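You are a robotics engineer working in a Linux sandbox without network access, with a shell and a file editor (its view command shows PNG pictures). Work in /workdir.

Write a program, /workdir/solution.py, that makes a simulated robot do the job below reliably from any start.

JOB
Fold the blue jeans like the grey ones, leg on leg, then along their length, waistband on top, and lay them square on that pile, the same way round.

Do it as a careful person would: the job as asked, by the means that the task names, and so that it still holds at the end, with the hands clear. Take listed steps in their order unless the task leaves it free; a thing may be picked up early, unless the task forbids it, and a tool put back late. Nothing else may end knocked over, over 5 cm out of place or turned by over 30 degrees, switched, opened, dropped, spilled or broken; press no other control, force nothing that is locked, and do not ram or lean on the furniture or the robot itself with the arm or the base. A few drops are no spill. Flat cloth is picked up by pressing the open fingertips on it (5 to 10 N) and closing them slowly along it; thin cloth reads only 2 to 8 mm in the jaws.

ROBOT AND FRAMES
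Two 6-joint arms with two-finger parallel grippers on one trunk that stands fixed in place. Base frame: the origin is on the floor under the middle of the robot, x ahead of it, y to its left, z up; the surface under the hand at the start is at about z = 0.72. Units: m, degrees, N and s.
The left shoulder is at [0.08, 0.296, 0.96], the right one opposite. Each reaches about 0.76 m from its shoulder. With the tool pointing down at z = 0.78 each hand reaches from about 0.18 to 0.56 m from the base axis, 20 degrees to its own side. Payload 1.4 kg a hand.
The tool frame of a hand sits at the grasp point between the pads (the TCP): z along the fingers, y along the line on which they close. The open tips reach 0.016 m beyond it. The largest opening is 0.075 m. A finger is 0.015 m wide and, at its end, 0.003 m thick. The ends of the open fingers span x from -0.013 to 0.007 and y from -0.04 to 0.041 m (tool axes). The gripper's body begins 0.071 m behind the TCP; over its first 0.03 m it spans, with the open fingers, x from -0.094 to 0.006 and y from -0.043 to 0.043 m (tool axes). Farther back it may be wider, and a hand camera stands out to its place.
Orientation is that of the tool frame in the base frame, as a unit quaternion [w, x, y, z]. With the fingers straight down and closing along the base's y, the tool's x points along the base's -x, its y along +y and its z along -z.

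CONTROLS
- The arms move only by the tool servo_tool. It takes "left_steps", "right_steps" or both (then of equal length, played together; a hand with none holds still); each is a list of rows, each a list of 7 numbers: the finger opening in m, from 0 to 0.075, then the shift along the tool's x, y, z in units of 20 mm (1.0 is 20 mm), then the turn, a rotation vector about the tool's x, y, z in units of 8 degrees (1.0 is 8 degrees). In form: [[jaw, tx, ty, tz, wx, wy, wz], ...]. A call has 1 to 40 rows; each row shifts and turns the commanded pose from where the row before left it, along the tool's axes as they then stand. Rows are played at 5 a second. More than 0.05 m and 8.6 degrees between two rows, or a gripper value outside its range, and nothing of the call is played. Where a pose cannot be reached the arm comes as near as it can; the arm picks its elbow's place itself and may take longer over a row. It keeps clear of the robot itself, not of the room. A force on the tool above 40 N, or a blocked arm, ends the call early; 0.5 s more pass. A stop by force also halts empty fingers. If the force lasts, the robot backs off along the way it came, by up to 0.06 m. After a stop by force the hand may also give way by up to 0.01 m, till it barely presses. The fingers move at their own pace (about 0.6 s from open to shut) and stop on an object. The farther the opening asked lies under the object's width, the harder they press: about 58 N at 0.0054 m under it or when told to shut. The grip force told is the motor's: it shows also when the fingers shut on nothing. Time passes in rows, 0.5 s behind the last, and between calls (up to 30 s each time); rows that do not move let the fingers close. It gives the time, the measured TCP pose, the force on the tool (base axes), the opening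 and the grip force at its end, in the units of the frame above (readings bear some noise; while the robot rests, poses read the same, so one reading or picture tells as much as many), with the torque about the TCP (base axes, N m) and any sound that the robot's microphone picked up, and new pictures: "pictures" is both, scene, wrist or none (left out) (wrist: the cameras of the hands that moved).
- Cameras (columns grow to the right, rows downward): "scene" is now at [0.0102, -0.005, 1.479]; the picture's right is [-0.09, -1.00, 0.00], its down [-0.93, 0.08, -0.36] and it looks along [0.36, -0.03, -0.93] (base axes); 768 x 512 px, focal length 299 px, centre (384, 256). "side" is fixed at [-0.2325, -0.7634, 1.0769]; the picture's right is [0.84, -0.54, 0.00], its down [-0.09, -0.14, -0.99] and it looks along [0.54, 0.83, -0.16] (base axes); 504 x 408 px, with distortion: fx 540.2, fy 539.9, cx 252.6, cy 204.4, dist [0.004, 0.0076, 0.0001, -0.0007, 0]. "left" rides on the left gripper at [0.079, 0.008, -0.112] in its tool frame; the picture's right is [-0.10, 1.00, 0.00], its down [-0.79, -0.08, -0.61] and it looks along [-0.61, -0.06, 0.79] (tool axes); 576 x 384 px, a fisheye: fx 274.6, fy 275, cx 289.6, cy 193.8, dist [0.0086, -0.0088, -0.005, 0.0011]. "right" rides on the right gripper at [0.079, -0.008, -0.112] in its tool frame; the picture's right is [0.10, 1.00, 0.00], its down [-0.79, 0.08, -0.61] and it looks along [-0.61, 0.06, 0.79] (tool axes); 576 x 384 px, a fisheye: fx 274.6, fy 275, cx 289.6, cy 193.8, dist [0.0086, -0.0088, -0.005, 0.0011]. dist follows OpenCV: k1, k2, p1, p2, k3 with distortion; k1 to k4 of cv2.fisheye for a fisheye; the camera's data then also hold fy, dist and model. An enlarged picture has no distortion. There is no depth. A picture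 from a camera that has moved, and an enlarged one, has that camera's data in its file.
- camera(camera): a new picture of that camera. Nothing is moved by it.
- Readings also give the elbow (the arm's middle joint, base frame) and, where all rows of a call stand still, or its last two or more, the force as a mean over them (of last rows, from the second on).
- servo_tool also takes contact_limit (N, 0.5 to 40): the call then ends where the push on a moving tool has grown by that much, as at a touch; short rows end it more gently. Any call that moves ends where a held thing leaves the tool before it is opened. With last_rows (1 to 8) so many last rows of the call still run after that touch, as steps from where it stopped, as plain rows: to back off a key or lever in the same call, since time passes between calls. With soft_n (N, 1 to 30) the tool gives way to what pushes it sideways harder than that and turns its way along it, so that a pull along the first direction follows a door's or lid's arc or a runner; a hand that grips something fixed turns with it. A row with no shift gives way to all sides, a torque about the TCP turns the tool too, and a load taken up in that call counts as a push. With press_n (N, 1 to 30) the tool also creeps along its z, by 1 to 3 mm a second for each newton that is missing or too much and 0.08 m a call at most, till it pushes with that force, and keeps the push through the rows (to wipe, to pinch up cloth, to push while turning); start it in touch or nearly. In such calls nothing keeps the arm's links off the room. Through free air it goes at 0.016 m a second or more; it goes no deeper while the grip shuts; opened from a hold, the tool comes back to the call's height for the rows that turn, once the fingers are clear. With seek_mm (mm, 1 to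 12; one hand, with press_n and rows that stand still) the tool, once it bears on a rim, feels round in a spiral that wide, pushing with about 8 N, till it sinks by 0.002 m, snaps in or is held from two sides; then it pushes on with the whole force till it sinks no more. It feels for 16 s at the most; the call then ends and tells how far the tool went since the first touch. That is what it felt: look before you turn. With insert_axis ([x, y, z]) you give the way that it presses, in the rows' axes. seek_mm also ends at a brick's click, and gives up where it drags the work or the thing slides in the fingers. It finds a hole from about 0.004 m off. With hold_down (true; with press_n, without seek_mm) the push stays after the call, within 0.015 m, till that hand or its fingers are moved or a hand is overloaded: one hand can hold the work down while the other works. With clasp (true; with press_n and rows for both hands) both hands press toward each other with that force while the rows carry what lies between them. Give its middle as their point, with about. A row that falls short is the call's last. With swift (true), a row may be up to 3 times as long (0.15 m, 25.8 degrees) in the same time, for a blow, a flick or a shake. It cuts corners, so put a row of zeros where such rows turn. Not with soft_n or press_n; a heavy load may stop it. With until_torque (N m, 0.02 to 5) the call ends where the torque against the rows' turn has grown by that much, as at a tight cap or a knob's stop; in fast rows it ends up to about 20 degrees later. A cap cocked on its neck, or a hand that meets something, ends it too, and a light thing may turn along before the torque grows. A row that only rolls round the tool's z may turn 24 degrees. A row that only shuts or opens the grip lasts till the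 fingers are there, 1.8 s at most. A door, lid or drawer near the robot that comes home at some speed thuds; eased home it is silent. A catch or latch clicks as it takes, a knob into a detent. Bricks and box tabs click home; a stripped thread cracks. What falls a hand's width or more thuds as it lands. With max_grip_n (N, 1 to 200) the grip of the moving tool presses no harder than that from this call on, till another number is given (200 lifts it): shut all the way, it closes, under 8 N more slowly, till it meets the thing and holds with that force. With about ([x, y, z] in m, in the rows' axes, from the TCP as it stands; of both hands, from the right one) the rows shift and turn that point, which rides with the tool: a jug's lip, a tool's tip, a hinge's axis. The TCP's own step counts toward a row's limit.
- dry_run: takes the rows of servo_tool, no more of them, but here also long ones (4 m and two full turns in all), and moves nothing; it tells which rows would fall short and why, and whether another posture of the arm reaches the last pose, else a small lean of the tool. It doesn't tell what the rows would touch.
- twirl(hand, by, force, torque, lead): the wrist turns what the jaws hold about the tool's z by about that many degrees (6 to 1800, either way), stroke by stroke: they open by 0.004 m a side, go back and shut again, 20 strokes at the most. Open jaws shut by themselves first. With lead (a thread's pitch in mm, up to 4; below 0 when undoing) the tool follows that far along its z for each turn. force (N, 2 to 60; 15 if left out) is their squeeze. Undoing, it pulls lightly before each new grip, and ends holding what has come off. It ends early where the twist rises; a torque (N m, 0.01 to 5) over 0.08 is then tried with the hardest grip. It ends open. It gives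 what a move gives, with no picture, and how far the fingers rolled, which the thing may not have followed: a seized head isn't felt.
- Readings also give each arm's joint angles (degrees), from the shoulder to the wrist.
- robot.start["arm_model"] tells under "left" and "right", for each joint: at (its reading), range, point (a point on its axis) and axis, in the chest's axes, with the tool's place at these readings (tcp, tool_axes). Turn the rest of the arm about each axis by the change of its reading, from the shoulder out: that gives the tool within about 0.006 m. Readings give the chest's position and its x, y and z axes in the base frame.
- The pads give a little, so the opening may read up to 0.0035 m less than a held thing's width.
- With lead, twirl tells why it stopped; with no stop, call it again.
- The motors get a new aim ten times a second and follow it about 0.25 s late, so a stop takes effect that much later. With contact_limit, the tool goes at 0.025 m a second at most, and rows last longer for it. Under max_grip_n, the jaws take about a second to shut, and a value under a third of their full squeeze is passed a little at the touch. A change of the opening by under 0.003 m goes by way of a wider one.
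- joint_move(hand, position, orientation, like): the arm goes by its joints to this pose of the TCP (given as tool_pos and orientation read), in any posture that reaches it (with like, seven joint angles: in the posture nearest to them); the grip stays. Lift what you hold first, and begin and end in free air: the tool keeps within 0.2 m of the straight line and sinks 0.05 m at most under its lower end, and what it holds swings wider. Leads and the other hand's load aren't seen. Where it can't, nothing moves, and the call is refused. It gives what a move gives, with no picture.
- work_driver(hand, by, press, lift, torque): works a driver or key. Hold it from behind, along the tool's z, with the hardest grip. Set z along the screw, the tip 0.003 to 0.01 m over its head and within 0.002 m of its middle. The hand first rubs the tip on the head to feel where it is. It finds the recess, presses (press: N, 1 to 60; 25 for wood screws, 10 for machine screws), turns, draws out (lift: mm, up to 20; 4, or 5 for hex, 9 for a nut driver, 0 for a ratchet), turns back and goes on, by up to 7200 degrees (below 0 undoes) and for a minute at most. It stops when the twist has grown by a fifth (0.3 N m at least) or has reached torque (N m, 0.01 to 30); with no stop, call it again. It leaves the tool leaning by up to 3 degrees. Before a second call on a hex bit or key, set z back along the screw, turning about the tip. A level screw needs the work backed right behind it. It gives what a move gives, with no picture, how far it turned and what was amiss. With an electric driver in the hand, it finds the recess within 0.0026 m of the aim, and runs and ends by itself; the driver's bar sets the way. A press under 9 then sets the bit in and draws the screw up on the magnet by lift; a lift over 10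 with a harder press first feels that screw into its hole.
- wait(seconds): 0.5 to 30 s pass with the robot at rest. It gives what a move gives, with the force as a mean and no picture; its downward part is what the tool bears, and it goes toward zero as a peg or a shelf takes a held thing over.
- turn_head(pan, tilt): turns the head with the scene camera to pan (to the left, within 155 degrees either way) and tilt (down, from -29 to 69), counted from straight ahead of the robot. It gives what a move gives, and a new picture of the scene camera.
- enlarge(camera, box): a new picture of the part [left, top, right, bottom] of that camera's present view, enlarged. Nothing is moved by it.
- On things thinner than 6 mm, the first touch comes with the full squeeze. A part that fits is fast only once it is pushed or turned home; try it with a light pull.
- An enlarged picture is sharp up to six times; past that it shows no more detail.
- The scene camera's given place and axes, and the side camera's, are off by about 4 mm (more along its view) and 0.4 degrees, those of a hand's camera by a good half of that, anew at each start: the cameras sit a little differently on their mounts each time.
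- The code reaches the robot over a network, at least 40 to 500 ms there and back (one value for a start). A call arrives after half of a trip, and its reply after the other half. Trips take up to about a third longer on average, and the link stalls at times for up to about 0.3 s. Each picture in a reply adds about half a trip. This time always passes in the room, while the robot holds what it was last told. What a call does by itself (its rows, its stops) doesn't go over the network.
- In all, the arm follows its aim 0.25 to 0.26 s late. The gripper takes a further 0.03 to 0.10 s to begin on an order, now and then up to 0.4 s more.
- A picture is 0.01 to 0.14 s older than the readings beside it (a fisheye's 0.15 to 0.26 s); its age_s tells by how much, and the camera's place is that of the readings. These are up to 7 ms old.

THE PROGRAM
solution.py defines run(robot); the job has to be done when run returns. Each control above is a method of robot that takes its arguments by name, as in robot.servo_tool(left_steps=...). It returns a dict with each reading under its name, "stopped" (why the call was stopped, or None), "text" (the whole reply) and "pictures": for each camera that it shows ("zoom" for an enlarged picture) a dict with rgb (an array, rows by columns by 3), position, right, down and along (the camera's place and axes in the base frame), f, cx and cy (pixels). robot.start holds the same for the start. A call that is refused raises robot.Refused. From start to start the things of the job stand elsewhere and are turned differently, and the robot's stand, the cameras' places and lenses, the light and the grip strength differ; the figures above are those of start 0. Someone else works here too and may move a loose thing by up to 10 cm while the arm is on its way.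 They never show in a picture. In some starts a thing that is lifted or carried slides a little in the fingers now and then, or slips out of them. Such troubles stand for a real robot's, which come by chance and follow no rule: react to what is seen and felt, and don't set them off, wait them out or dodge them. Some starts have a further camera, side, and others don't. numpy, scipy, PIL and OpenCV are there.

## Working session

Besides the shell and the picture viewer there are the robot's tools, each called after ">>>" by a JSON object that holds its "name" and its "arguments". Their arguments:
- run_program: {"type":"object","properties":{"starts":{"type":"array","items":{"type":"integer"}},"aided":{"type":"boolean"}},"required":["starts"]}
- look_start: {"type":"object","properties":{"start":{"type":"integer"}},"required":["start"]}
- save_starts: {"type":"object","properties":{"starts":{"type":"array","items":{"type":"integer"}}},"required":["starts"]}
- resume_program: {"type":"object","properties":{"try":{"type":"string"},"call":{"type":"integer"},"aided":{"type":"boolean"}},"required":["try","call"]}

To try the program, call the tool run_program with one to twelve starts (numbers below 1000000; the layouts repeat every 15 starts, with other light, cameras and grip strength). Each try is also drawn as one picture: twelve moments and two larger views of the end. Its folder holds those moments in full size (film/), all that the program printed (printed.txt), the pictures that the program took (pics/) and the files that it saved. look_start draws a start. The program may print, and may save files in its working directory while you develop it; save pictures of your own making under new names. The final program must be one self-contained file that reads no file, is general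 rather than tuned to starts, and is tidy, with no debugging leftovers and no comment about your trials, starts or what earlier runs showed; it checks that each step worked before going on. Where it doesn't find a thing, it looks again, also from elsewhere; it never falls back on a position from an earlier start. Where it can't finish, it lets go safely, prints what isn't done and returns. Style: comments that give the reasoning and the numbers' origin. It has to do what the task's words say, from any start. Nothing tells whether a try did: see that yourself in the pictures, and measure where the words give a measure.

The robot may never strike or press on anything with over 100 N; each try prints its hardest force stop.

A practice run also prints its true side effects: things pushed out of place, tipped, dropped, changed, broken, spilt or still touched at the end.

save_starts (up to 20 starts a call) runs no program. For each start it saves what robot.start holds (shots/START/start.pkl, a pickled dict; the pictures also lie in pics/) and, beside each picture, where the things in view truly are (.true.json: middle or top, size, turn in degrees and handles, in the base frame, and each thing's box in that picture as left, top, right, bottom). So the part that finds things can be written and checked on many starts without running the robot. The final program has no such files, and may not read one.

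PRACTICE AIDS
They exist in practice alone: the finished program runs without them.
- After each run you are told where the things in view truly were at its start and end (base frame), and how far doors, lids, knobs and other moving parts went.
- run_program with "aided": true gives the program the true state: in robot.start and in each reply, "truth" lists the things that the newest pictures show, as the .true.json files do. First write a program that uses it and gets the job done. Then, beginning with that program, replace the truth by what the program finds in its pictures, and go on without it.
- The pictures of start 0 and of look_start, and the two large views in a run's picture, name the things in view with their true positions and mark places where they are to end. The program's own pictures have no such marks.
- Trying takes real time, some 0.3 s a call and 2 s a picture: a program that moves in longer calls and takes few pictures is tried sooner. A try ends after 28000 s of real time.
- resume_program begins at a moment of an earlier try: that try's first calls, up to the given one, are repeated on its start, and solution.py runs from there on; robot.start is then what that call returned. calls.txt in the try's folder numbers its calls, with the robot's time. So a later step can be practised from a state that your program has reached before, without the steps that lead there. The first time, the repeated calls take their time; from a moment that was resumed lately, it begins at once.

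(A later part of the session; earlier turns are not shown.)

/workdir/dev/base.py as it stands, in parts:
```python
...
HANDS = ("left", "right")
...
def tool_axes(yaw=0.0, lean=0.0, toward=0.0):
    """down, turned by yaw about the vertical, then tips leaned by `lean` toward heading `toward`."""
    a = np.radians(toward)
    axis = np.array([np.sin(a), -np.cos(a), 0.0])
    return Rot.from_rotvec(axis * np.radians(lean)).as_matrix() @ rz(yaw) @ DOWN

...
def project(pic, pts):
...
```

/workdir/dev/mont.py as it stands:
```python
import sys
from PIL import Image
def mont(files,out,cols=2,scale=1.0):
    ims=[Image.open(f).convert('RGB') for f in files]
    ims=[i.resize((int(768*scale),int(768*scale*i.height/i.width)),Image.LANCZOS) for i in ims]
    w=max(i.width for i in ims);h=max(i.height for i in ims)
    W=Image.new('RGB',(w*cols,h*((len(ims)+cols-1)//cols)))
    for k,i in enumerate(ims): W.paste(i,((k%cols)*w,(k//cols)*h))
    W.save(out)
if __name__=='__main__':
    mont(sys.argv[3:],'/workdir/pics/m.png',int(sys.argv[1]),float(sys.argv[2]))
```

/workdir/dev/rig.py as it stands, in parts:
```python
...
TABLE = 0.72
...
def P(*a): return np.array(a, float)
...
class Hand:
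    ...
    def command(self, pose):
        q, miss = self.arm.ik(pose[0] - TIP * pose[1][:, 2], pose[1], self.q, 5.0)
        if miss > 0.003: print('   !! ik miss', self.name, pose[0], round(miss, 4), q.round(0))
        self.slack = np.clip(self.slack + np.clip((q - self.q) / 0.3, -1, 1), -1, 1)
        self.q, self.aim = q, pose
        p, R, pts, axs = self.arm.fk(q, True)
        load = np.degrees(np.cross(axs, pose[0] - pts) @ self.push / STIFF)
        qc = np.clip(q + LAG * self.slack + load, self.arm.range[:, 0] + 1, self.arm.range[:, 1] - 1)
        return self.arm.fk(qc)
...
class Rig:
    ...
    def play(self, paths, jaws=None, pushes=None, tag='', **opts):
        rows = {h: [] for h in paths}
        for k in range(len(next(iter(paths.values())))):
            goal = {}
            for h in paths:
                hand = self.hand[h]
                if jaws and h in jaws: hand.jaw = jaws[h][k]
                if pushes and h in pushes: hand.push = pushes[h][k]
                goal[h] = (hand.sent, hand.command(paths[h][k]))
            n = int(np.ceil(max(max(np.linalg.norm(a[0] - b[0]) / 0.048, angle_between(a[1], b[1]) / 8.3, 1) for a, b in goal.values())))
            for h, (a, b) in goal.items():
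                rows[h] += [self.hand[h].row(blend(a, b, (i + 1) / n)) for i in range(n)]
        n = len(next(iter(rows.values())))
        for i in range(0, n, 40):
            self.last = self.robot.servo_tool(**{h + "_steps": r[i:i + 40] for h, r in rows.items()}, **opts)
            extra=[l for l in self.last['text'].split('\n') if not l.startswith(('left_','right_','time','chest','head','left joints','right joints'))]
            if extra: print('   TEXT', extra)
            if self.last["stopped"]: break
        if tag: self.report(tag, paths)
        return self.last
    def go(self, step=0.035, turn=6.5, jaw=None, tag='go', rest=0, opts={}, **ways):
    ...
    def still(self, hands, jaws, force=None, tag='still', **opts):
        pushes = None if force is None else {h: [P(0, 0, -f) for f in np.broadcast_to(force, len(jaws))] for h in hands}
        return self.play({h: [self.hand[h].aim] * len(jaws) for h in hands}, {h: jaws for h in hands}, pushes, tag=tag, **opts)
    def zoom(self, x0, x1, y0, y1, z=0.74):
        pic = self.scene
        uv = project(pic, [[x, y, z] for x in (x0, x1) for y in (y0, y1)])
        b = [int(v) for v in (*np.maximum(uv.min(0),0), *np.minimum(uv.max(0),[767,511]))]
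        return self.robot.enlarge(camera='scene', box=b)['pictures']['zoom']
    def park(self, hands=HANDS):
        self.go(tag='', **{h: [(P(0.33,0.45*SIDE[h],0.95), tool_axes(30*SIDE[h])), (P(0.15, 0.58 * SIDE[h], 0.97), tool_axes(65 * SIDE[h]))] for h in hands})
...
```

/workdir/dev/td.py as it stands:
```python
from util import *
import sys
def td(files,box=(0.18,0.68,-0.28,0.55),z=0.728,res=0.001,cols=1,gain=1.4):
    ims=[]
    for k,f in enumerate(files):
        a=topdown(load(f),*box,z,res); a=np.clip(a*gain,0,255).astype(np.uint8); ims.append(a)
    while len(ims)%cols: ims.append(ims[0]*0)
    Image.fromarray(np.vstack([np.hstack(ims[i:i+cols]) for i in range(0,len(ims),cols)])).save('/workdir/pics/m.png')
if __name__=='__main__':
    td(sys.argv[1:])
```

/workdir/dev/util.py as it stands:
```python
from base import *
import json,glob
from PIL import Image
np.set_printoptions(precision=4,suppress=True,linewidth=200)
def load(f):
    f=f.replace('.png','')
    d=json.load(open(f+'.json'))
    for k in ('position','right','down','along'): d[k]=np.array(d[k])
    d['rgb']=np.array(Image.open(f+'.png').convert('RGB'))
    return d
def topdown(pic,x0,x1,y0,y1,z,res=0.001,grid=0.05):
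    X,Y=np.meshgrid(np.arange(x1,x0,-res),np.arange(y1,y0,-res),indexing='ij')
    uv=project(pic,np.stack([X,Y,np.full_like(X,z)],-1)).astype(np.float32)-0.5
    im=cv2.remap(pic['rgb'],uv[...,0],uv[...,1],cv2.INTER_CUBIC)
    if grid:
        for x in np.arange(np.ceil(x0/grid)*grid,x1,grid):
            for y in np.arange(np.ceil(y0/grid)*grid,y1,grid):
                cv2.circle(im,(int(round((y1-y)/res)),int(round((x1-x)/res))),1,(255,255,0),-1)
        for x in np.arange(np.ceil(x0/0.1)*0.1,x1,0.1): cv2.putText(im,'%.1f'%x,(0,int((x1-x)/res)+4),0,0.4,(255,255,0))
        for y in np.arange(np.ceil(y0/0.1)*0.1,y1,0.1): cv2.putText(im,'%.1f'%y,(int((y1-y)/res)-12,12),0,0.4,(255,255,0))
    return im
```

View /workdir/pics/m.png

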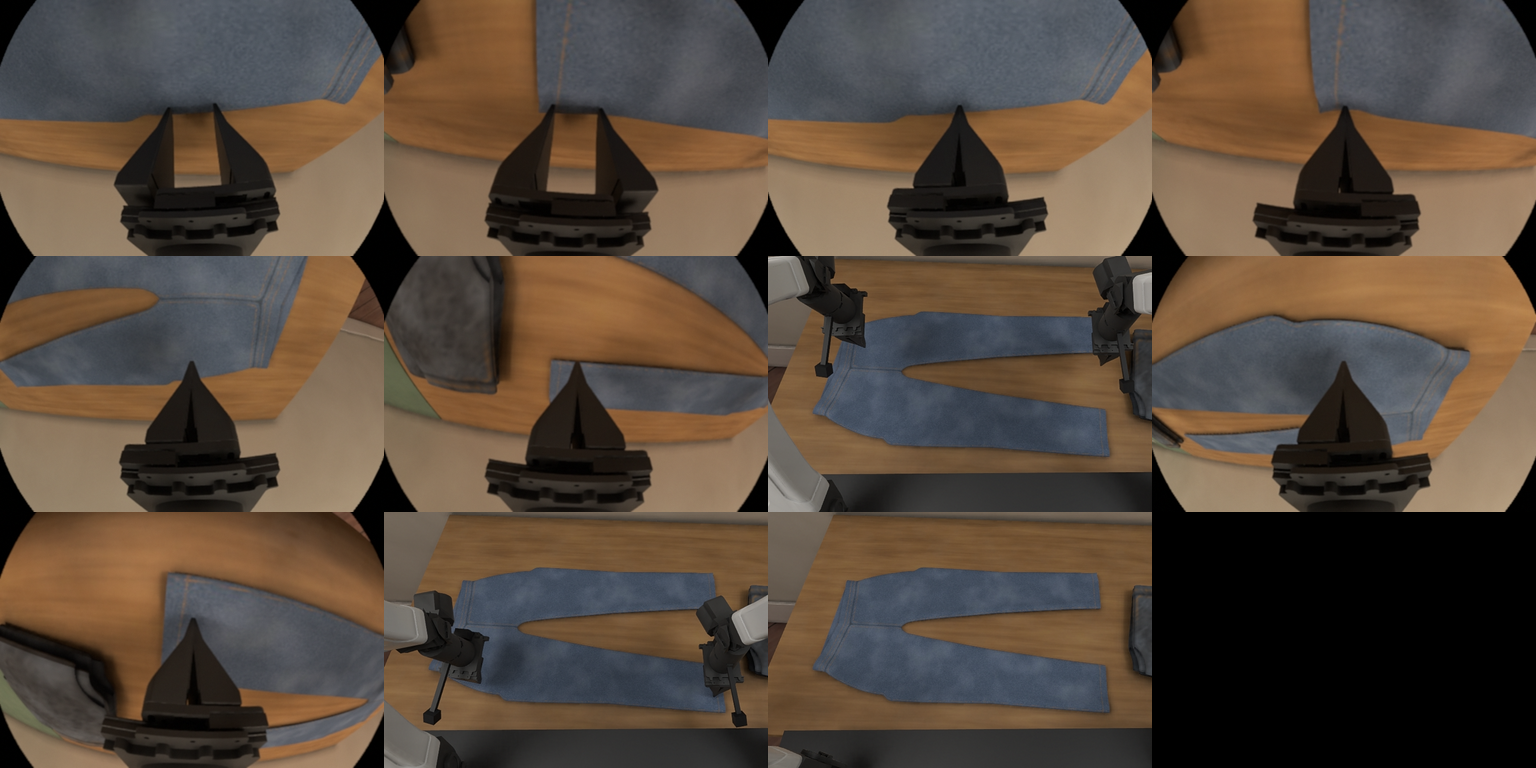

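```bash
cd /workdir/dev; cat >> base.py <<'EOF'

def blueness(rgb):
    f = cv2.GaussianBlur(rgb.astype(np.float32), (0, 0), 0.7) + 3
    return np.log(f[..., 2] / f[..., 0])

def sample(pic, img, pts):
    uv = project(pic, pts).astype(np.float32) - 0.5
    return cv2.remap(img, uv[..., 0], uv[..., 1], cv2.INTER_LINEAR, borderValue=float("nan"))

def edge_ahead(pic, tip, out, half=0.01, span=0.06):
    u = np.arange(-span, span, 0.0005); v = np.linspace(-half, half, 9)
    side = np.cross([0, 0, 1.0], out)
    b = sample(pic, blueness(pic["rgb"]), tip + u[:, None, None] * out + v[None, :, None] * side)
    b = np.nanmedian(b, 1)
    wood = b < -0.3
    cost = np.cumsum(wood) + (np.sum(~wood) - np.cumsum(~wood))
    return u[np.argmin(cost)]
EOF
python3 -c "
from util import *
for f,tcp,tip in [('005_start4/pics/004_left',(0.6333,0.3939,0.7397),None),('005_start4/pics/004_right',(0.647,-0.1834,0.7361),None),('007_start4/pics/006_left',None,(0.613,0.392,0.725)),('007_start4/pics/006_right',None,(0.625,-0.195,0.722)),('008_start4/pics/004_left',None,(0.64,0.339,0.726)),('008_start4/pics/004_right',None,(0.635,-0.206,0.723))]:
    p=load('../runs/'+f)
    tip=np.array(tip) if tip else np.array(tcp)+0.016*tool_axes(0,25,0)[:,2]
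    print(f,edge_ahead(p,tip,np.array([1.,0,0])),project(p,tip))
"
```

```text
005_start4/pics/004_left -0.0019999999999999463 [289.8577 164.5315]
005_start4/pics/004_right -0.004999999999999949 [291.3739 164.3435]
007_start4/pics/006_left 0.019000000000000072 [290.6332 165.2026]
007_start4/pics/006_right 0.014000000000000068 [290.126  165.0441]
008_start4/pics/004_left 0.00500000000000006 [289.5113 164.2566]
008_start4/pics/004_right 0.0035000000000000586 [290.1447 165.4833]
```

```bash
cd /workdir/dev; python3 - <<'EOF'
s=open('rig.py').read()
s=s.replace('''            if self.last["stopped"]: break
''','''            if self.last["stopped"] or "out of reach" in self.last["text"]:
                for h in paths:
                    hand = self.hand[h]
                    if not self.last["stopped"] and h + " hand out of reach" not in self.last["text"]: continue
                    hand.aim = self.tip(h)
                    hand.sent = (np.array(self.last[h + "_tool_pos"]), hand.aim[1])
                    hand.q = np.array(self.last[h + "_joint angles"])[hand.arm.use]
                    hand.slack = np.zeros(6); hand.push = np.zeros(3)
                break
''')
s=s.replace('''    def zoom(''','''    def close(self, hands, speed=0.004, to=0.0, tag='close', **opts):
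        j0 = max(self.hand[h].jaw for h in hands)
        n = int(np.ceil(abs(j0 - to) / speed))
        jaws = {h: list(np.linspace(self.hand[h].jaw, to, n + 1)[1:]) + [to] * 2 for h in hands}
        paths = {h: [(self.hand[h].aim[0] + P(0, 0, -0.0003 * (k % 2 == 0)), self.hand[h].aim[1]) for k in range(n + 2)] for h in hands}
        return self.play(paths, jaws, tag=tag, **opts)
    def zoom(''')
open('rig.py','w').write(s)
EOF
cat > exp7.py <<'EOF'
def run(robot):
    g=Rig(robot)
    g.scene=robot.turn_head(pan=0,tilt=62)['pictures']['scene']
    c=[t for t in robot.start['truth'] if t['name']=='blue jeans'][0]['centre']
    O=P(c[0]+0.018,c[1]+0.361,0); a=np.radians(-93.2); S=P(np.cos(a),np.sin(a),0); T=P(-S[1],S[0],0)
    J=lambda s,t,z:O+s*S+t*T+P(0,0,TABLE+z)
    R=tool_axes(0,25,0)
    tests=[(0.035,4,0.004,0.007),(0.05,4,0.004,0.007),(0.05,8,0.004,0.007),(0.05,8,0.05,0.007),(0.07,6,0.004,0.004),(0.03,8,0.004,0.010)]
    for k,(w,F,sp,inset) in enumerate(tests):
        s={'left':0.23+0.06*(k%3),'right':0.67-0.06*(k%3)}
        t={h:0.19 for h in HANDS}
        r=g.go(**{h:(J(s[h],t[h],0.015),R) for h in HANDS},jaw=w,tag='',rest=1,opts=dict(pictures='wrist'))
        for h in HANDS:
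            p=g.tip(h)[0]; p[2]=TABLE+0.005
            t[h]=(p-O)@T+edge_ahead(r['pictures'][h],p,T)-inset
        g.go(**{h:[(J(s[h],t[h],0.012),R),(J(s[h],t[h],0.003),R)] for h in HANDS},step=0.01,tag='')
        r=g.still(HANDS,[w]*3,[F/2,F,F],tag='',pictures='wrist')
        e={h:edge_ahead(r['pictures'][h],g.tip(h)[0],T) for h in HANDS}; f={h:r[h+'_force'][2] for h in HANDS}; t0=r['time']
        r=g.close(HANDS,sp,tag=''); w1={h:r[h+'_gripper_width'] for h in HANDS}; t1=r['time']
        r=g.go(**{h:(J(s[h],t[h],0.04),R) for h in HANDS},step=0.015,tag='',opts=dict(pictures='wrist'))
        for h in HANDS: print(k,(w,F,sp,inset),h,'inset %.4f Fz %.1f dt %.1f'%(e[h],f[h],t1-t0),w1[h],r[h+'_gripper_width'])
        g.go(**{h:(J(s[h],t[h],0.01),R) for h in HANDS},step=0.015,tag='')
        g.go(**{h:(J(s[h],t[h],0.03),R) for h in HANDS},step=0.007,jaw=0.04,tag='')
EOF
cat base.py rig.py exp7.py > ../solution.py
```

```text
(no output)
```

>>> {"name": "run_program", "arguments": {"starts": [4,6], "aided": true}}

```text
start 4: the program ran to its end; ended at 77 s after 43 calls; force stops 0; side effects: jeans blue is still touched; picture: runs/009_start4/film.png
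truly, at the start (base frame, m): blue jeans middle [0.452, 0.129, 0.724]; folded grey jeans middle [0.423, -0.393, 0.76], turned -100.0 degrees; folded grey jeans middle [0.432, -0.394, 0.733], turned -102.0 degrees
truly, at the end (base frame, m): blue jeans middle [0.464, 0.121, 0.725]; folded grey jeans middle [0.432, -0.394, 0.733], turned -102.0 degrees; folded grey jeans middle [0.423, -0.393, 0.76], turned -100.0 degrees
ight [ 0.6306 -0.0698  0.723 ] 0.013 [ 23.  82.  27.  46. 100.  21.]
   !! ik miss right [ 0.6306 -0.0698  0.723 ] 0.013 [ 23.  82.  27.  46. 100.  21.]
   !! ik miss right [ 0.6306 -0.0698  0.723 ] 0.013 [ 23.  82.  27.  46. 100.  21.]
   !! ik miss right [ 0.6306 -0.0698  0.7227] 0.013 [ 23.  82.  27.  46. 100.  21.]
   !! ik miss right [ 0.6306 -0.0698  0.723 ] 0.013 [ 23.  82.  27.  46. 100.  21.]
   !! ik miss right [ 0.6306 -0.0698  0.7227] 0.013 [ 23.  82.  27.  46. 100.  21.]
   !! ik miss right [ 0.6306 -0.0698  0.723 ] 0.013 [ 23.  82.  27.  46. 100.  21.]
   !! ik miss right [ 0.6306 -0.0698  0.7227] 0.013 [ 23.  82.  27.  46. 100.  21.]
   !! ik miss right [ 0.6306 -0.0698  0.723 ] 0.013 [ 23.  82.  27.  46. 100.  21.]
   !! ik miss right [ 0.6306 -0.0698  0.7227] 0.013 [ 23.  82.  27.  46. 100.  21.]
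   !! ik miss right [ 0.6306 -0.0698  0.723 ] 0.013 [ 23.  82.  27.  46. 100.  21.]
   !! ik miss right [ 0.6306 -0.0698  0.7227] 0.013 [ 23.  82.  27.  46. 100.  21.]
   !! ik miss right [ 0.6306 -0.0698  0.723 ] 0.013 [ 23.  82.  27.  46. 100.  21.]
   !! ik miss left [0.6422 0.1298 0.7353] 0.0033 [17. 87. 14. 54. 97. 16.]
   !! ik miss right [ 0.6306 -0.0698  0.7353] 0.0133 [ 23.  81.  27.  48. 100.  21.]
   !! ik miss left [0.6422 0.1298 0.7477] 0.0038 [17. 85. 15. 55. 97. 16.]
   !! ik miss right [ 0.6306 -0.0698  0.7477] 0.0139 [ 23.  79.  27.  49. 100.  21.]
   !! ik miss left [0.6422 0.1298 0.76  ] 0.0049 [17. 82. 18. 55. 97. 16.]
   !! ik miss right [ 0.6306 -0.0698  0.76  ] 0.0147 [ 23.  78.  27.  50. 100.  21.]
5 (0.03, 8, 0.004, 0.01) left inset 0.0110 Fz 11.4 dt 3.1 0.0022 0.0022
5 (0.03, 8, 0.004, 0.01) right inset 0.0395 Fz 14.0 dt 3.1 0.0039 0.0039
   !! ik miss left [0.6422 0.1298 0.745 ] 0.0037 [17. 86. 14. 55. 97. 16.]
   !! ik miss right [ 0.6306 -0.0698  0.745 ] 0.0138 [ 23.  80.  27.  49. 100.  21.]
   !! ik miss left [0.6422 0.1298 0.73  ] 0.0031 [17. 88. 14. 54. 97. 16.]
   !! ik miss right [ 0.6306 -0.0698  0.73  ] 0.0132 [ 23.  81.  27.  47. 100.  21.]
   !! ik miss left [0.6422 0.1298 0.7367] 0.0033 [17. 87. 14. 55. 97. 16.]
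   !! ik miss right [ 0.6306 -0.0698  0.7367] 0.0134 [ 23.  81.  27.  48. 100.  21.]
   !! ik miss left [0.6422 0.1298 0.7433] 0.0036 [17. 86. 14. 55. 97. 16.]
   !! ik miss right [ 0.6306 -0.0698  0.7433] 0.0137 [ 23.  80.  27.  49. 100.  21.]
   !! ik miss left [0.6422 0.1298 0.75  ] 0.004 [17. 84. 16. 55. 97. 16.]
   !! ik miss right [ 0.6306 -0.0698  0.75  ] 0.014 [ 23.  79.  27.  49. 100.  21.]

start 6: the program ran to its end; ended at 77 s after 43 calls; force stops 0; side effects: jeans blue is still touched; picture: runs/009_start6/film.png
truly, at the start (base frame, m): blue jeans middle [0.452, -0.012, 0.724]; folded grey jeans middle [0.413, -0.549, 0.76], turned -87.0 degrees; folded grey jeans middle [0.421, -0.548, 0.733], turned -89.0 degrees
truly, at the end (base frame, m): blue jeans middle [0.482, -0.017, 0.726]; folded grey jeans middle [0.421, -0.548, 0.733], turned -89.0 degrees; folded grey jeans middle [0.413, -0.549, 0.76], turned -87.0 degrees
00.  21.]
   !! ik miss left [0.6699 0.0474 0.75  ] 0.0486 [ 24.  80.  27.  46. 100.  21.]
   !! ik miss left [0.655  0.0182 0.7425] 0.048 [ 27.  80.  27.  46. 101.  24.]
   !! ik miss left [ 0.6402 -0.0111  0.735 ] 0.0488 [ 30.  81.  27.  45. 102.  27.]
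   !! ik miss left [ 0.6402 -0.0111  0.735 ] 0.0488 [ 30.  81.  27.  45. 102.  27.]
   !! ik miss left [ 0.6452 -0.0113  0.7335] 0.0522 [ 30.  81.  27.  45. 102.  27.]
   !! ik miss left [ 0.6502 -0.0116  0.732 ] 0.0556 [ 29.  82.  27.  44. 102.  26.]
   !! ik miss left [ 0.6502 -0.0116  0.723 ] 0.0555 [ 29.  83.  27.  44. 102.  26.]
   !! ik miss left [ 0.6502 -0.0116  0.723 ] 0.0555 [ 29.  83.  27.  44. 102.  26.]
   !! ik miss left [ 0.6502 -0.0116  0.723 ] 0.0555 [ 29.  83.  27.  44. 102.  26.]
   !! ik miss left [ 0.6502 -0.0116  0.723 ] 0.0555 [ 29.  83.  27.  44. 102.  26.]
   !! ik miss left [ 0.6502 -0.0116  0.7227] 0.0555 [ 29.  83.  27.  44. 102.  26.]
   !! ik miss left [ 0.6502 -0.0116  0.723 ] 0.0555 [ 29.  83.  27.  44. 102.  26.]
   !! ik miss left [ 0.6502 -0.0116  0.7227] 0.0555 [ 29.  83.  27.  44. 102.  26.]
   !! ik miss left [ 0.6502 -0.0116  0.723 ] 0.0555 [ 29.  83.  27.  44. 102.  26.]
   !! ik miss left [ 0.6502 -0.0116  0.7227] 0.0555 [ 29.  83.  27.  44. 102.  26.]
   !! ik miss left [ 0.6502 -0.0116  0.723 ] 0.0555 [ 29.  83.  27.  44. 102.  26.]
   !! ik miss left [ 0.6502 -0.0116  0.7227] 0.0555 [ 29.  83.  27.  44. 102.  26.]
   !! ik miss left [ 0.6502 -0.0116  0.723 ] 0.0555 [ 29.  83.  27.  44. 102.  26.]
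   !! ik miss left [ 0.6502 -0.0116  0.7227] 0.0555 [ 29.  83.  27.  44. 102.  26.]
   !! ik miss left [ 0.6502 -0.0116  0.723 ] 0.0555 [ 29.  83.  27.  44. 102.  26.]
   !! ik miss left [ 0.6502 -0.0116  0.7353] 0.0557 [ 29.  81.  27.  45. 102.  26.]
   !! ik miss left [ 0.6502 -0.0116  0.7477] 0.0561 [ 29.  80.  27.  46. 102.  26.]
   !! ik miss left [ 0.6502 -0.0116  0.76  ] 0.0568 [ 29.  79.  27.  47. 102.  26.]
5 (0.03, 8, 0.004, 0.01) left inset 0.0595 Fz 14.8 dt 2.9 0.0026 0.0026
5 (0.03, 8, 0.004, 0.01) right inset -0.0045 Fz 10.6 dt 2.9 0.0002 0.0002
   !! ik miss left [ 0.6502 -0.0116  0.745 ] 0.056 [ 29.  80.  27.  46. 102.  26.]
   !! ik miss left [ 0.6502 -0.0116  0.73  ] 0.0556 [ 29.  82.  27.  44. 102.  26.]
   !! ik miss left [ 0.6502 -0.0116  0.7367] 0.0557 [ 29.  81.  27.  45. 102.  26.]
   !! ik miss left [ 0.6502 -0.0116  0.7433] 0.0559 [ 29.  80.  27.  46. 102.  26.]
   !! ik miss left [ 0.6502 -0.0116  0.75  ] 0.0562 [ 29.  80.  27.  46. 102.  26.]
```

```bash
cd /workdir; ls -la --time-style=full-iso runs/009*/printed.txt runs/009*/solution.py; python3 dev/mont.py 6 0.34 $(ls runs/009_start4/pics/*right.png | tail -n +2| awk 'NR%3==0') $(ls runs/009_start4/pics/*left.png | tail -n +2| awk 'NR%3==0') $(ls runs/009_start6/pics/*right.png | tail -n +2| awk 'NR%3==0') $(ls runs/009_start6/pics/*left.png | tail -n +2| awk 'NR%3==0')
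```

```text
-rw-r--r-- 1 agent agent 17619 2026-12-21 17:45:06.605736617 +0000 runs/009_start4/printed.txt
-rw-r--r-- 1 agent agent 11761 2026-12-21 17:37:17.260290816 +0000 runs/009_start4/solution.py
-rw-r--r-- 1 agent agent 16030 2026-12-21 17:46:17.353733440 +0000 runs/009_start6/printed.txt
-rw-r--r-- 1 agent agent 11761 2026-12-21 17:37:17.350837627 +0000 runs/009_start6/solution.py
```

View /workdir/pics/m.png

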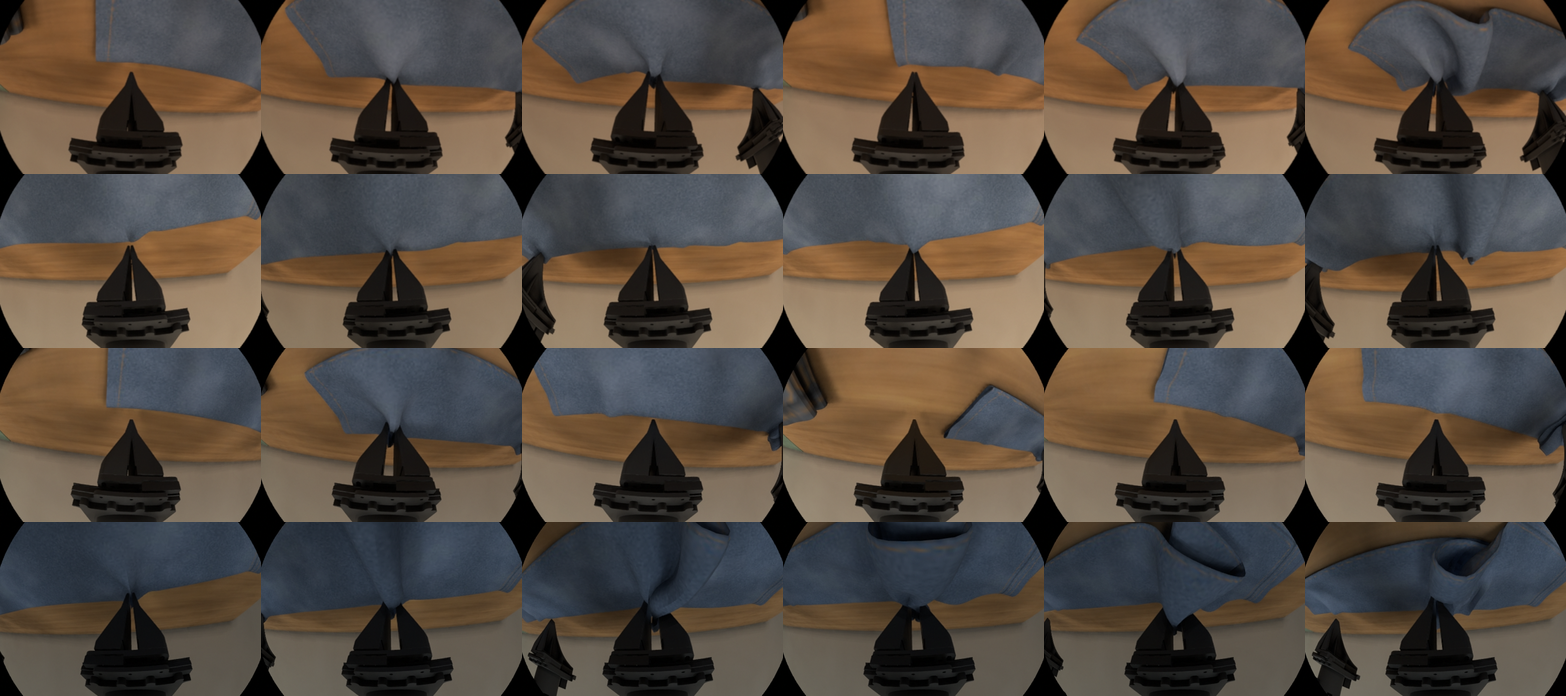

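```bash
cd /workdir; grep -h inset runs/009_start4/printed.txt runs/009_start6/printed.txt; sed -i "s/        if miss > 0.003: print('   !! ik miss', self.name, pose\[0\], round(miss, 4), q.round(0))/        if miss > 0.003 and miss > getattr(self,'worst',0)+0.005: self.worst=miss; print('   !! ik miss', self.name, pose[0], round(miss, 4), q.round(0))/" dev/rig.py
```

```text
0 (0.035, 4, 0.004, 0.007) left inset -0.0055 Fz 7.1 dt 2.8 0.001 0.001
0 (0.035, 4, 0.004, 0.007) right inset -0.0055 Fz 5.3 dt 2.8 0.0001 0.0001
1 (0.05, 4, 0.004, 0.007) left inset -0.0060 Fz 3.6 dt 3.8 0.0027 0.0027
1 (0.05, 4, 0.004, 0.007) right inset 0.0055 Fz 8.8 dt 3.8 0.0024 0.0024
2 (0.05, 8, 0.004, 0.007) left inset 0.0085 Fz 10.1 dt 3.9 0.0024 0.0018
2 (0.05, 8, 0.004, 0.007) right inset 0.0195 Fz 11.8 dt 3.9 0.0085 0.0084
3 (0.05, 8, 0.05, 0.007) left inset -0.0015 Fz 10.0 dt 6.1 0.0031 0.0018
3 (0.05, 8, 0.05, 0.007) right inset -0.0040 Fz 11.6 dt 6.1 0.0007 0.0005
4 (0.07, 6, 0.004, 0.004) left inset 0.0015 Fz 8.9 dt 5.1 0.0056 0.0055
4 (0.07, 6, 0.004, 0.004) right inset 0.0180 Fz 9.9 dt 5.1 0.0039 0.0039
5 (0.03, 8, 0.004, 0.01) left inset 0.0110 Fz 11.4 dt 3.1 0.0022 0.0022
5 (0.03, 8, 0.004, 0.01) right inset 0.0395 Fz 14.0 dt 3.1 0.0039 0.0039
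0 (0.035, 4, 0.004, 0.007) left inset 0.0195 Fz 10.1 dt 3.1 0.0035 0.0035
0 (0.035, 4, 0.004, 0.007) right inset -0.0055 Fz 7.5 dt 3.1 0.0001 0.0001
1 (0.05, 4, 0.004, 0.007) left inset 0.0330 Fz 10.6 dt 3.9 0.0066 0.0065
1 (0.05, 4, 0.004, 0.007) right inset 0.0315 Fz 7.8 dt 3.9 0.0079 0.0072
2 (0.05, 8, 0.004, 0.007) left inset 0.0455 Fz 13.6 dt 3.9 0.0084 0.0079
2 (0.05, 8, 0.004, 0.007) right inset -0.0065 Fz 10.2 dt 3.9 0.0003 0.0003
3 (0.05, 8, 0.05, 0.007) left inset 0.0595 Fz 14.1 dt 1.9 0.0101 0.0088
3 (0.05, 8, 0.05, 0.007) right inset -0.0600 Fz 11.7 dt 1.9 0.0 0.0
4 (0.07, 6, 0.004, 0.004) left inset 0.0595 Fz 11.4 dt 5.0 0.0087 0.0085
4 (0.07, 6, 0.004, 0.004) right inset -0.0135 Fz 8.2 dt 5.0 0.0001 0.0001
5 (0.03, 8, 0.004, 0.01) left inset 0.0595 Fz 14.8 dt 2.9 0.0026 0.0026
5 (0.03, 8, 0.004, 0.01) right inset -0.0045 Fz 10.6 dt 2.9 0.0002 0.0002
```

>>> {"name": "save_starts", "arguments": {"starts": [19,34,49,64,79]}}

```text
shots/19: start.pkl, pics/000_scene.true.json, pics/000_right.true.json, pics/000_left.true.json, pics/000_side.true.json
shots/34: start.pkl, pics/000_scene.true.json, pics/000_right.true.json, pics/000_left.true.json, pics/000_side.true.json
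shots/49: start.pkl, pics/000_scene.true.json, pics/000_right.true.json, pics/000_left.true.json, pics/000_side.true.json
shots/64: start.pkl, pics/000_scene.true.json, pics/000_right.true.json, pics/000_left.true.json, pics/000_side.true.json
shots/79: start.pkl, pics/000_scene.true.json, pics/000_right.true.json, pics/000_left.true.json, pics/000_side.true.json
```

```bash
cd /workdir/dev; python3 -c "
import pickle
for s in (4,19,34,49,64,79):
    d=pickle.load(open(f'../shots/{s}/start.pkl','rb')); print(s,d['pictures']['scene']['f'],d['left_tool_pos'],d['head pan, tilt'],list(d['pictures']))
    print(open(f'../shots/{s}/pics/000_scene.true.json').read()[:120])
"
```

```text
4 286.1 [0.3442, 0.2774, 0.9312] [-15.9, 67.6] ['scene', 'right', 'left', 'side']
{"time_s": 0.0, "things": [{"name": "blue jeans", "centre": [0.452, 0.129, 0.724], "corners": [[0.336, 0.497, 0.732], [0
19 357.5 [0.3736, 0.3972, 0.9323] [1.0, 71.7] ['scene', 'right', 'left', 'side']
{"time_s": 0.0, "things": [{"name": "blue jeans", "centre": [0.452, 0.129, 0.724], "corners": [[0.336, 0.497, 0.732], [0
34 298.8 [0.2601, 0.2998, 1.0021] [-10.8, 65.3] ['scene', 'right', 'left', 'side']
{"time_s": 0.0, "things": [{"name": "blue jeans", "centre": [0.452, 0.129, 0.724], "corners": [[0.336, 0.497, 0.732], [0
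49 288.6 [0.3272, 0.3115, 1.0136] [5.4, 70.1] ['scene', 'right', 'left', 'side']
{"time_s": 0.0, "things": [{"name": "blue jeans", "centre": [0.452, 0.129, 0.724], "corners": [[0.336, 0.497, 0.732], [0
64 359.3 [0.2807, 0.2802, 0.9683] [4.1, 67.6] ['scene', 'right', 'left', 'side']
{"time_s": 0.0, "things": [{"name": "blue jeans", "centre": [0.452, 0.129, 0.724], "corners": [[0.336, 0.497, 0.732], [0
79 319.7 [0.3366, 0.3167, 0.9655] [1.5, 69.6] ['scene', 'right', 'left', 'side']
{"time_s": 0.0, "things": [{"name": "blue jeans", "centre": [0.452, 0.129, 0.724], "corners": [[0.336, 0.497, 0.732], [0
```

```bash
cd /workdir/dev; cat > exp8.py <<'EOF'
def run(robot):
    g=Rig(robot)
    V={286.1:(0.235,0.0,0,-25),357.5:(0.15,0.0,0,-25),298.8:(0.09,0.0,-80,-5),288.6:(0.15,0.025,-80,-5),359.3:(0.235,0.025,0,-25),319.7:(0.19,0.0,-40,-15)}
    sl,slack,yawr,leanr=V[robot.start['pictures']['scene']['f']]
    print(sl,slack,yawr,leanr)
    g.scene=robot.turn_head(pan=0,tilt=62)['pictures']['scene']
    c=[t for t in robot.start['truth'] if t['name']=='blue jeans'][0]['centre']
    O=P(c[0]+0.020,c[1]+0.361,0); a=np.radians(-93.4); S=P(np.cos(a),np.sin(a),0); T=P(-S[1],S[0],0)
    J=lambda s,t,z:O+s*S+t*T+P(0,0,TABLE+z)
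    edge=lambda s:np.interp(s,[0.03,0.08,0.12,0.16,0.18,0.22,0.45,0.7],[0.14,0.163,0.177,0.185,0.187,0.2,0.194,0.202])
    yl=np.degrees(np.arctan2(edge(sl+0.02)-edge(sl-0.02),0.04))-3
    Rr={'left':tool_axes(yl,28,yl),'right':tool_axes(-3,28,-3)}
    out={'left':P(np.cos(np.radians(yl)),np.sin(np.radians(yl)),0),'right':T}
    s={'left':sl,'right':0.682}; inset=0.004
    at={h:J(s[h],edge(s[h])-inset,0.003) for h in HANDS}
    up=lambda z:P(0,0,z)
    g.go(**{h:(at[h]+up(0.04),Rr[h]) for h in HANDS},jaw=0.05,tag='')
    for k in range(3):
        g.go(**{h:[(at[h]+up(0.015),Rr[h]),(at[h],Rr[h])] for h in HANDS},step=0.012,tag='')
        r=g.still(HANDS,[0.05]*3,[3,5,5],tag='',pictures='wrist')
        e={h:edge_ahead(r['pictures'][h],g.tip(h)[0],out[h]) for h in HANDS}
        print('edge',e,[r[h+'_force'][2] for h in HANDS])
        if k==2 or max(abs(v-inset) for v in e.values())<0.003: break
        g.go(**{h:(at[h]+up(0.015),Rr[h]) for h in HANDS},step=0.012,tag='')
        for h in HANDS: at[h]=at[h]+out[h]*(e[h]-inset)
    g.close(HANDS,0.006)
    tl=edge(sl)-inset; sl+=0.012+slack/2; sr=0.682-0.012-slack/2
    L=[(J(sl,tl-0.015,0.06),Rr['left'])];R=[(J(sr,0.18,0.06),Rr['right'])]
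    ts=[(0.12,0.115),(0.05,0.135),(-0.02,0.13),(-0.08,0.11),(-0.13,0.08),(-0.17,0.045),(-0.2,0.012)]
    ths=[45,70,92,110,130,152,174]
    for k,(th,(t,z)) in enumerate(zip(ths,ts)):
        c,s=np.cos(np.radians(th)),np.sin(np.radians(th))
        u=(k+1)/7
        L.append((J(sl,tl*c,0.003+0.88*tl*s),tool_axes(yl-2*yl*u,28-28*u,0))); R.append((J(sr,t,z),tool_axes(yawr*u,28+(leanr-28)*u,0)))
    g.go(left=L[:4],right=R[:4],step=0.025)
    g.zoom(0.2,0.7,-0.3,0.55)
    g.go(left=L[4:],right=R[4:],step=0.025,opts=dict(pictures='wrist'))
    g.close(HANDS,0.01,0.03,tag='')
    g.go(**{h:(g.hand[h].aim[0]+P(0.0,0,0.06),g.hand[h].aim[1]) for h in HANDS},step=0.02,tag='')
    g.park()
    g.zoom(0.2,0.7,-0.3,0.55)
EOF
cat base.py rig.py exp8.py > ../solution.py
```

```text
(no output)
```

>>> {"name": "run_program", "arguments": {"starts": [4,19,34,49,64,79], "aided": true}}

```text
start 4: the program ran to its end; ended at 29 s after 12 calls; force stops 0; side effects: none; picture: runs/011_start4/film.png
truly, at the start (base frame, m): blue jeans middle [0.452, 0.129, 0.724]; folded grey jeans middle [0.423, -0.393, 0.76], turned -100.0 degrees; folded grey jeans middle [0.432, -0.394, 0.733], turned -102.0 degrees
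truly, at the end (base frame, m): blue jeans middle [0.31, 0.132, 0.73]; gold baseball topper middle [0.226, -0.846, 0.763], turned 45.0 degrees; gold acorn nut middle [0.322, -0.842, 0.74], turned 45.0 degrees; folded grey jeans middle [0.423, -0.393, 0.76], turned -100.0 degrees; folded grey jeans middle [0.432, -0.394, 0.733], turned -102.0 degrees
0.235 0.0 0 -25
edge {'left': np.float64(0.0025000000000000577), 'right': np.float64(0.00500000000000006)} [9.2, 9.5]
close  t=10.4 L [0.655 0.242 0.726] err [ 2. -2.  4.] [ 0. -1. -1.] F [-8.6, 1.5, 10.1] w 0.0042 
close  t=10.4 R [ 0.632 -0.197  0.723] err [4. 5. 0.] [ 2. -1.  1.] F [-4.8, -0.3, 7.8] w 0.0031 
go     t=13.9 L [0.449 0.244 0.892] err [-2.  0. -3.] [-0.  1.  0.] F [6.0, 0.0, 0.7] w 0.0042 
go     t=13.9 R [ 0.409 -0.176  0.847] err [-3.  1. -3.] [ 0.  1. -0.] F [6.1, 1.7, -0.8] w 0.0031 
go     t=17.0 L [0.257 0.258 0.739] err [-6.  3. -2.] [1. 1. 0.] F [0.8, 1.6, 1.9] w 0.0043 
go     t=17.0 R [ 0.23  -0.167  0.731] err [-3. -0. -1.] [-0.  0. -1.] F [0.6, -1.8, 4.1] w 0.0027

start 19: the program ran to its end; ended at 26 s after 12 calls; force stops 0; side effects: none; picture: runs/011_start19/film.png
truly, at the start (base frame, m): blue jeans middle [0.452, 0.129, 0.724]
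truly, at the end (base frame, m): blue jeans middle [0.322, 0.135, 0.729]; gold baseball topper middle [0.226, -0.846, 0.763], turned 45.0 degrees; folded grey jeans middle [0.423, -0.394, 0.76], turned -100.0 degrees; gold acorn nut middle [0.322, -0.842, 0.74], turned 45.0 degrees; folded grey jeans middle [0.432, -0.394, 0.733], turned -102.0 degrees
0.15 0.0 0 -25
edge {'left': np.float64(0.0020000000000000573), 'right': np.float64(0.0045000000000000595)} [10.3, 7.9]
close  t=11.0 L [0.642 0.327 0.726] err [ 0. -2.  3.] [-0. -0.  0.] F [-5.1, 0.6, 9.9] w 0.0051 
close  t=11.0 R [ 0.632 -0.199  0.723] err [3. 3. 0.] [ 1. -1.  1.] F [-0.6, 0.6, 7.4] w 0.0018 
go     t=14.6 L [0.454 0.324 0.877] err [-3. -5. -3.] [-0.  1. -0.] F [7.0, -1.2, -0.5] w 0.0047 
go     t=14.6 R [ 0.409 -0.177  0.847] err [-4.  0. -3.] [-0.  1. -0.] F [5.5, 1.7, -1.4] w 0.0018 
go     t=18.1 L [0.279 0.339 0.735] err [-6.  0. -5.] [-1.  1. -0.] F [1.3, -1.9, 2.4] w 0.0047 
go     t=18.1 R [ 0.234 -0.166  0.732] err [ 2.  1. -0.] [-0. -1. -1.] F [0.1, -2.0, 5.2] w 0.0018

start 34: the program ran to its end; ended at 36 s after 18 calls; force stops 0; side effects: none; picture: runs/011_start34/film.png
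truly, at the start (base frame, m): blue jeans middle [0.452, 0.129, 0.724]; folded grey jeans middle [0.423, -0.394, 0.76], turned -100.0 degrees
truly, at the end (base frame, m): blue jeans middle [0.335, 0.134, 0.729]; gold baseball topper middle [0.226, -0.846, 0.763], turned 45.0 degrees; gold acorn nut middle [0.322, -0.842, 0.74], turned 45.0 degrees; folded grey jeans middle [0.423, -0.394, 0.76], turned -100.0 degrees; folded grey jeans middle [0.432, -0.394, 0.733], turned -102.0 degrees
0.09 0.0 -80 -5
edge {'left': np.float64(0.008000000000000063), 'right': np.float64(-0.0024999999999999467)} [9.6, 9.5]
edge {'left': np.float64(-0.0019999999999999463), 'right': np.float64(0.012000000000000066)} [8.4, 9.8]
edge {'left': np.float64(0.006000000000000061), 'right': np.float64(0.0035000000000000586)} [11.9, 8.4]
close  t=20.4 L [0.628 0.393 0.726] err [1. 3. 3.] [ 1. -0.  1.] F [-1.0, 0.6, 9.5] w 0.0013 
close  t=20.4 R [ 0.634 -0.205  0.723] err [ 4. -2. -0.] [ 0. -1.  0.] F [-5.8, -0.8, 9.1] w 0.0054 
go     t=24.0 L [0.458 0.385 0.859] err [-3. -4. -7.] [-1.  1. -0.] F [6.0, -0.2, -0.6] w 0.0012 
go     t=24.0 R [ 0.41  -0.18   0.849] err [-2. -3. -1.] [0. 0. 1.] F [4.3, 1.9, -0.1] w 0.0053 
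go     t=27.6 L [0.306 0.394 0.735] err [ 1. -4. -3.] [-1.  0. -0.] F [1.3, -1.6, 2.9] w 0.0012 
go     t=27.6 R [ 0.235 -0.166  0.73 ] err [ 3.  1. -2.] [ 1. -1. -0.] F [1.2, -2.2, 4.8] w 0.0052

start 49: the program ran to its end; ended at 30 s after 15 calls; force stops 0; side effects: none; picture: runs/011_start49/film.png
truly, at the start (base frame, m): blue jeans middle [0.452, 0.129, 0.724]
truly, at the end (base frame, m): blue jeans middle [0.329, 0.134, 0.729]; gold baseball topper middle [0.226, -0.846, 0.763], turned 45.0 degrees; gold acorn nut middle [0.322, -0.842, 0.74], turned 45.0 degrees; folded grey jeans middle [0.423, -0.394, 0.76], turned -100.0 degrees; folded grey jeans middle [0.432, -0.394, 0.733], turned -102.0 degrees
0.15 0.025 -80 -5
edge {'left': np.float64(0.011000000000000065), 'right': np.float64(0.00550000000000006)} [10.5, 9.2]
edge {'left': np.float64(0.003000000000000058), 'right': np.float64(0.00500000000000006)} [10.4, 7.1]
close  t=15.1 L [0.649 0.335 0.726] err [0. 4. 3.] [ 1. -0.  1.] F [-6.4, -0.5, 8.7] w 0.004 
close  t=15.1 R [ 0.633 -0.204  0.723] err [ 3. -1.  1.] [ 0. -1.  1.] F [-2.0, 0.3, 7.6] w 0.005 
go     t=18.7 L [0.453 0.314 0.875] err [-2. -2. -5.] [-0.  1. -0.] F [6.6, -1.3, -1.6] w 0.0033 
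go     t=18.7 R [ 0.411 -0.166  0.848] err [-2. -1. -2.] [0. 0. 0.] F [5.3, 1.1, -0.7] w 0.0049 
go     t=22.2 L [0.281 0.325 0.737] err [-2. -2. -3.] [-1.  0. -0.] F [1.5, -1.4, 2.8] w 0.0018 
go     t=22.2 R [ 0.233 -0.156  0.73 ] err [ 0. -1. -2.] [-0. -0.  0.] F [1.4, -1.6, 3.8] w 0.0047

start 64: the program ran to its end; ended at 32 s after 18 calls; force stops 0; side effects: none; picture: runs/011_start64/film.png
truly, at the start (base frame, m): blue jeans middle [0.452, 0.129, 0.724]
truly, at the end (base frame, m): blue jeans middle [0.315, 0.123, 0.731]; gold baseball topper middle [0.226, -0.846, 0.763], turned 45.0 degrees; gold acorn nut middle [0.322, -0.842, 0.74], turned 45.0 degrees; folded grey jeans middle [0.423, -0.394, 0.76], turned -100.0 degrees; folded grey jeans middle [0.432, -0.394, 0.733], turned -102.0 degrees
0.235 0.025 0 -25
edge {'left': np.float64(0.00550000000000006), 'right': np.float64(0.009500000000000064)} [10.6, 9.1]
edge {'left': np.float64(0.000500000000000056), 'right': np.float64(0.008500000000000063)} [9.3, 7.6]
edge {'left': np.float64(0.00550000000000006), 'right': np.float64(0.006000000000000061)} [12.2, 7.2]
close  t=17.7 L [0.654 0.243 0.727] err [ 3. -1.  4.] [ 0. -1. -1.] F [-0.4, -0.1, 9.1] w 0.0055 
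close  t=17.7 R [ 0.641 -0.197  0.723] err [3. 6. 0.] [ 1. -1.  1.] F [-8.7, -1.2, 7.9] w 0.0077 
go     t=21.3 L [0.448 0.233 0.892] err [-2.  2. -3.] [-0.  1.  1.] F [6.6, -0.6, -0.3] w 0.0058 
go     t=21.3 R [ 0.409 -0.164  0.847] err [-4.  1. -3.] [ 0.  1. -0.] F [6.9, 2.9, -0.9] w 0.0078 
go     t=24.6 L [0.258 0.245 0.739] err [-4.  2. -2.] [1. 1. 1.] F [1.6, 1.3, 2.9] w 0.0058 
go     t=24.6 R [ 0.233 -0.156  0.731] err [-1. -2. -1.] [-0. -0. -0.] F [0.9, -1.3, 4.2] w 0.0079

start 79: the program ran to its end; ended at 29 s after 15 calls; force stops 0; side effects: none; picture: runs/011_start79/film.png
truly, at the start (base frame, m): blue jeans middle [0.452, 0.129, 0.724]; folded grey jeans middle [0.423, -0.394, 0.76], turned -100.0 degrees; folded grey jeans middle [0.432, -0.394, 0.733], turned -102.0 degrees
truly, at the end (base frame, m): blue jeans middle [0.314, 0.134, 0.73]; gold baseball topper middle [0.226, -0.846, 0.763], turned 45.0 degrees; gold acorn nut middle [0.322, -0.842, 0.74], turned 45.0 degrees; folded grey jeans middle [0.423, -0.394, 0.76], turned -100.0 degrees; folded grey jeans middle [0.432, -0.394, 0.733], turned -102.0 degrees
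0.19 0.0 -40 -15
edge {'left': np.float64(-0.0009999999999999454), 'right': np.float64(0.0015000000000000568)} [10.1, 7.6]
edge {'left': np.float64(0.006500000000000061), 'right': np.float64(0.00550000000000006)} [11.9, 10.7]
close  t=14.3 L [0.645 0.287 0.726] err [ 3. -1.  4.] [ 0. -1.  0.] F [4.7, 0.6, 11.1] w 0.0062 
close  t=14.3 R [ 0.631 -0.2    0.723] err [4. 2. 0.] [ 1. -1.  1.] F [-0.3, -0.6, 7.3] w 0.0062 
go     t=18.1 L [0.449 0.287 0.884] err [-5. -2. -3.] [-0.  1.  0.] F [6.2, -2.5, -0.5] w 0.0034 
go     t=18.1 R [ 0.408 -0.178  0.848] err [-4. -1. -2.] [0. 1. 0.] F [5.0, 1.6, -1.7] w 0.0058 
go     t=21.3 L [0.267 0.299 0.739] err [-8. -1. -1.] [-0.  1.  0.] F [0.5, -0.1, 1.5] w 0.0034 
go     t=21.3 R [ 0.232 -0.167  0.731] err [-1.  0. -1.] [0. 0. 0.] F [1.5, -1.1, 4.3] w 0.0057
```

```bash
cd /workdir/dev; ls -la --time-style=full-iso ../runs/011*/printed.txt ../runs/010*/printed.txt 2>/dev/null; R=$(ls ../runs | tail -1 | cut -c1-3); python3 -c "
from td import *
td([sorted(glob.glob(f'../runs/${R}_start{s}/pics/*zoom.png'))[-1] for s in (4,19,34,49,64,79)],box=(0.18,0.56,-0.28,0.55),cols=2,res=0.0011)"
```

```text
-rw-r--r-- 1 agent agent 709 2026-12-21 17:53:22.493714347 +0000 ../runs/011_start19/printed.txt
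-rw-r--r-- 1 agent agent 915 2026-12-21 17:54:09.385712241 +0000 ../runs/011_start34/printed.txt
-rw-r--r-- 1 agent agent 703 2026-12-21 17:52:40.021716254 +0000 ../runs/011_start4/printed.txt
-rw-r--r-- 1 agent agent 807 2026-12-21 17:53:11.305714849 +0000 ../runs/011_start49/printed.txt
-rw-r--r-- 1 agent agent 911 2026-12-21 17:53:48.049473416 +0000 ../runs/011_start64/printed.txt
-rw-r--r-- 1 agent agent 810 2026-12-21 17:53:19.141714498 +0000 ../runs/011_start79/printed.txt
```

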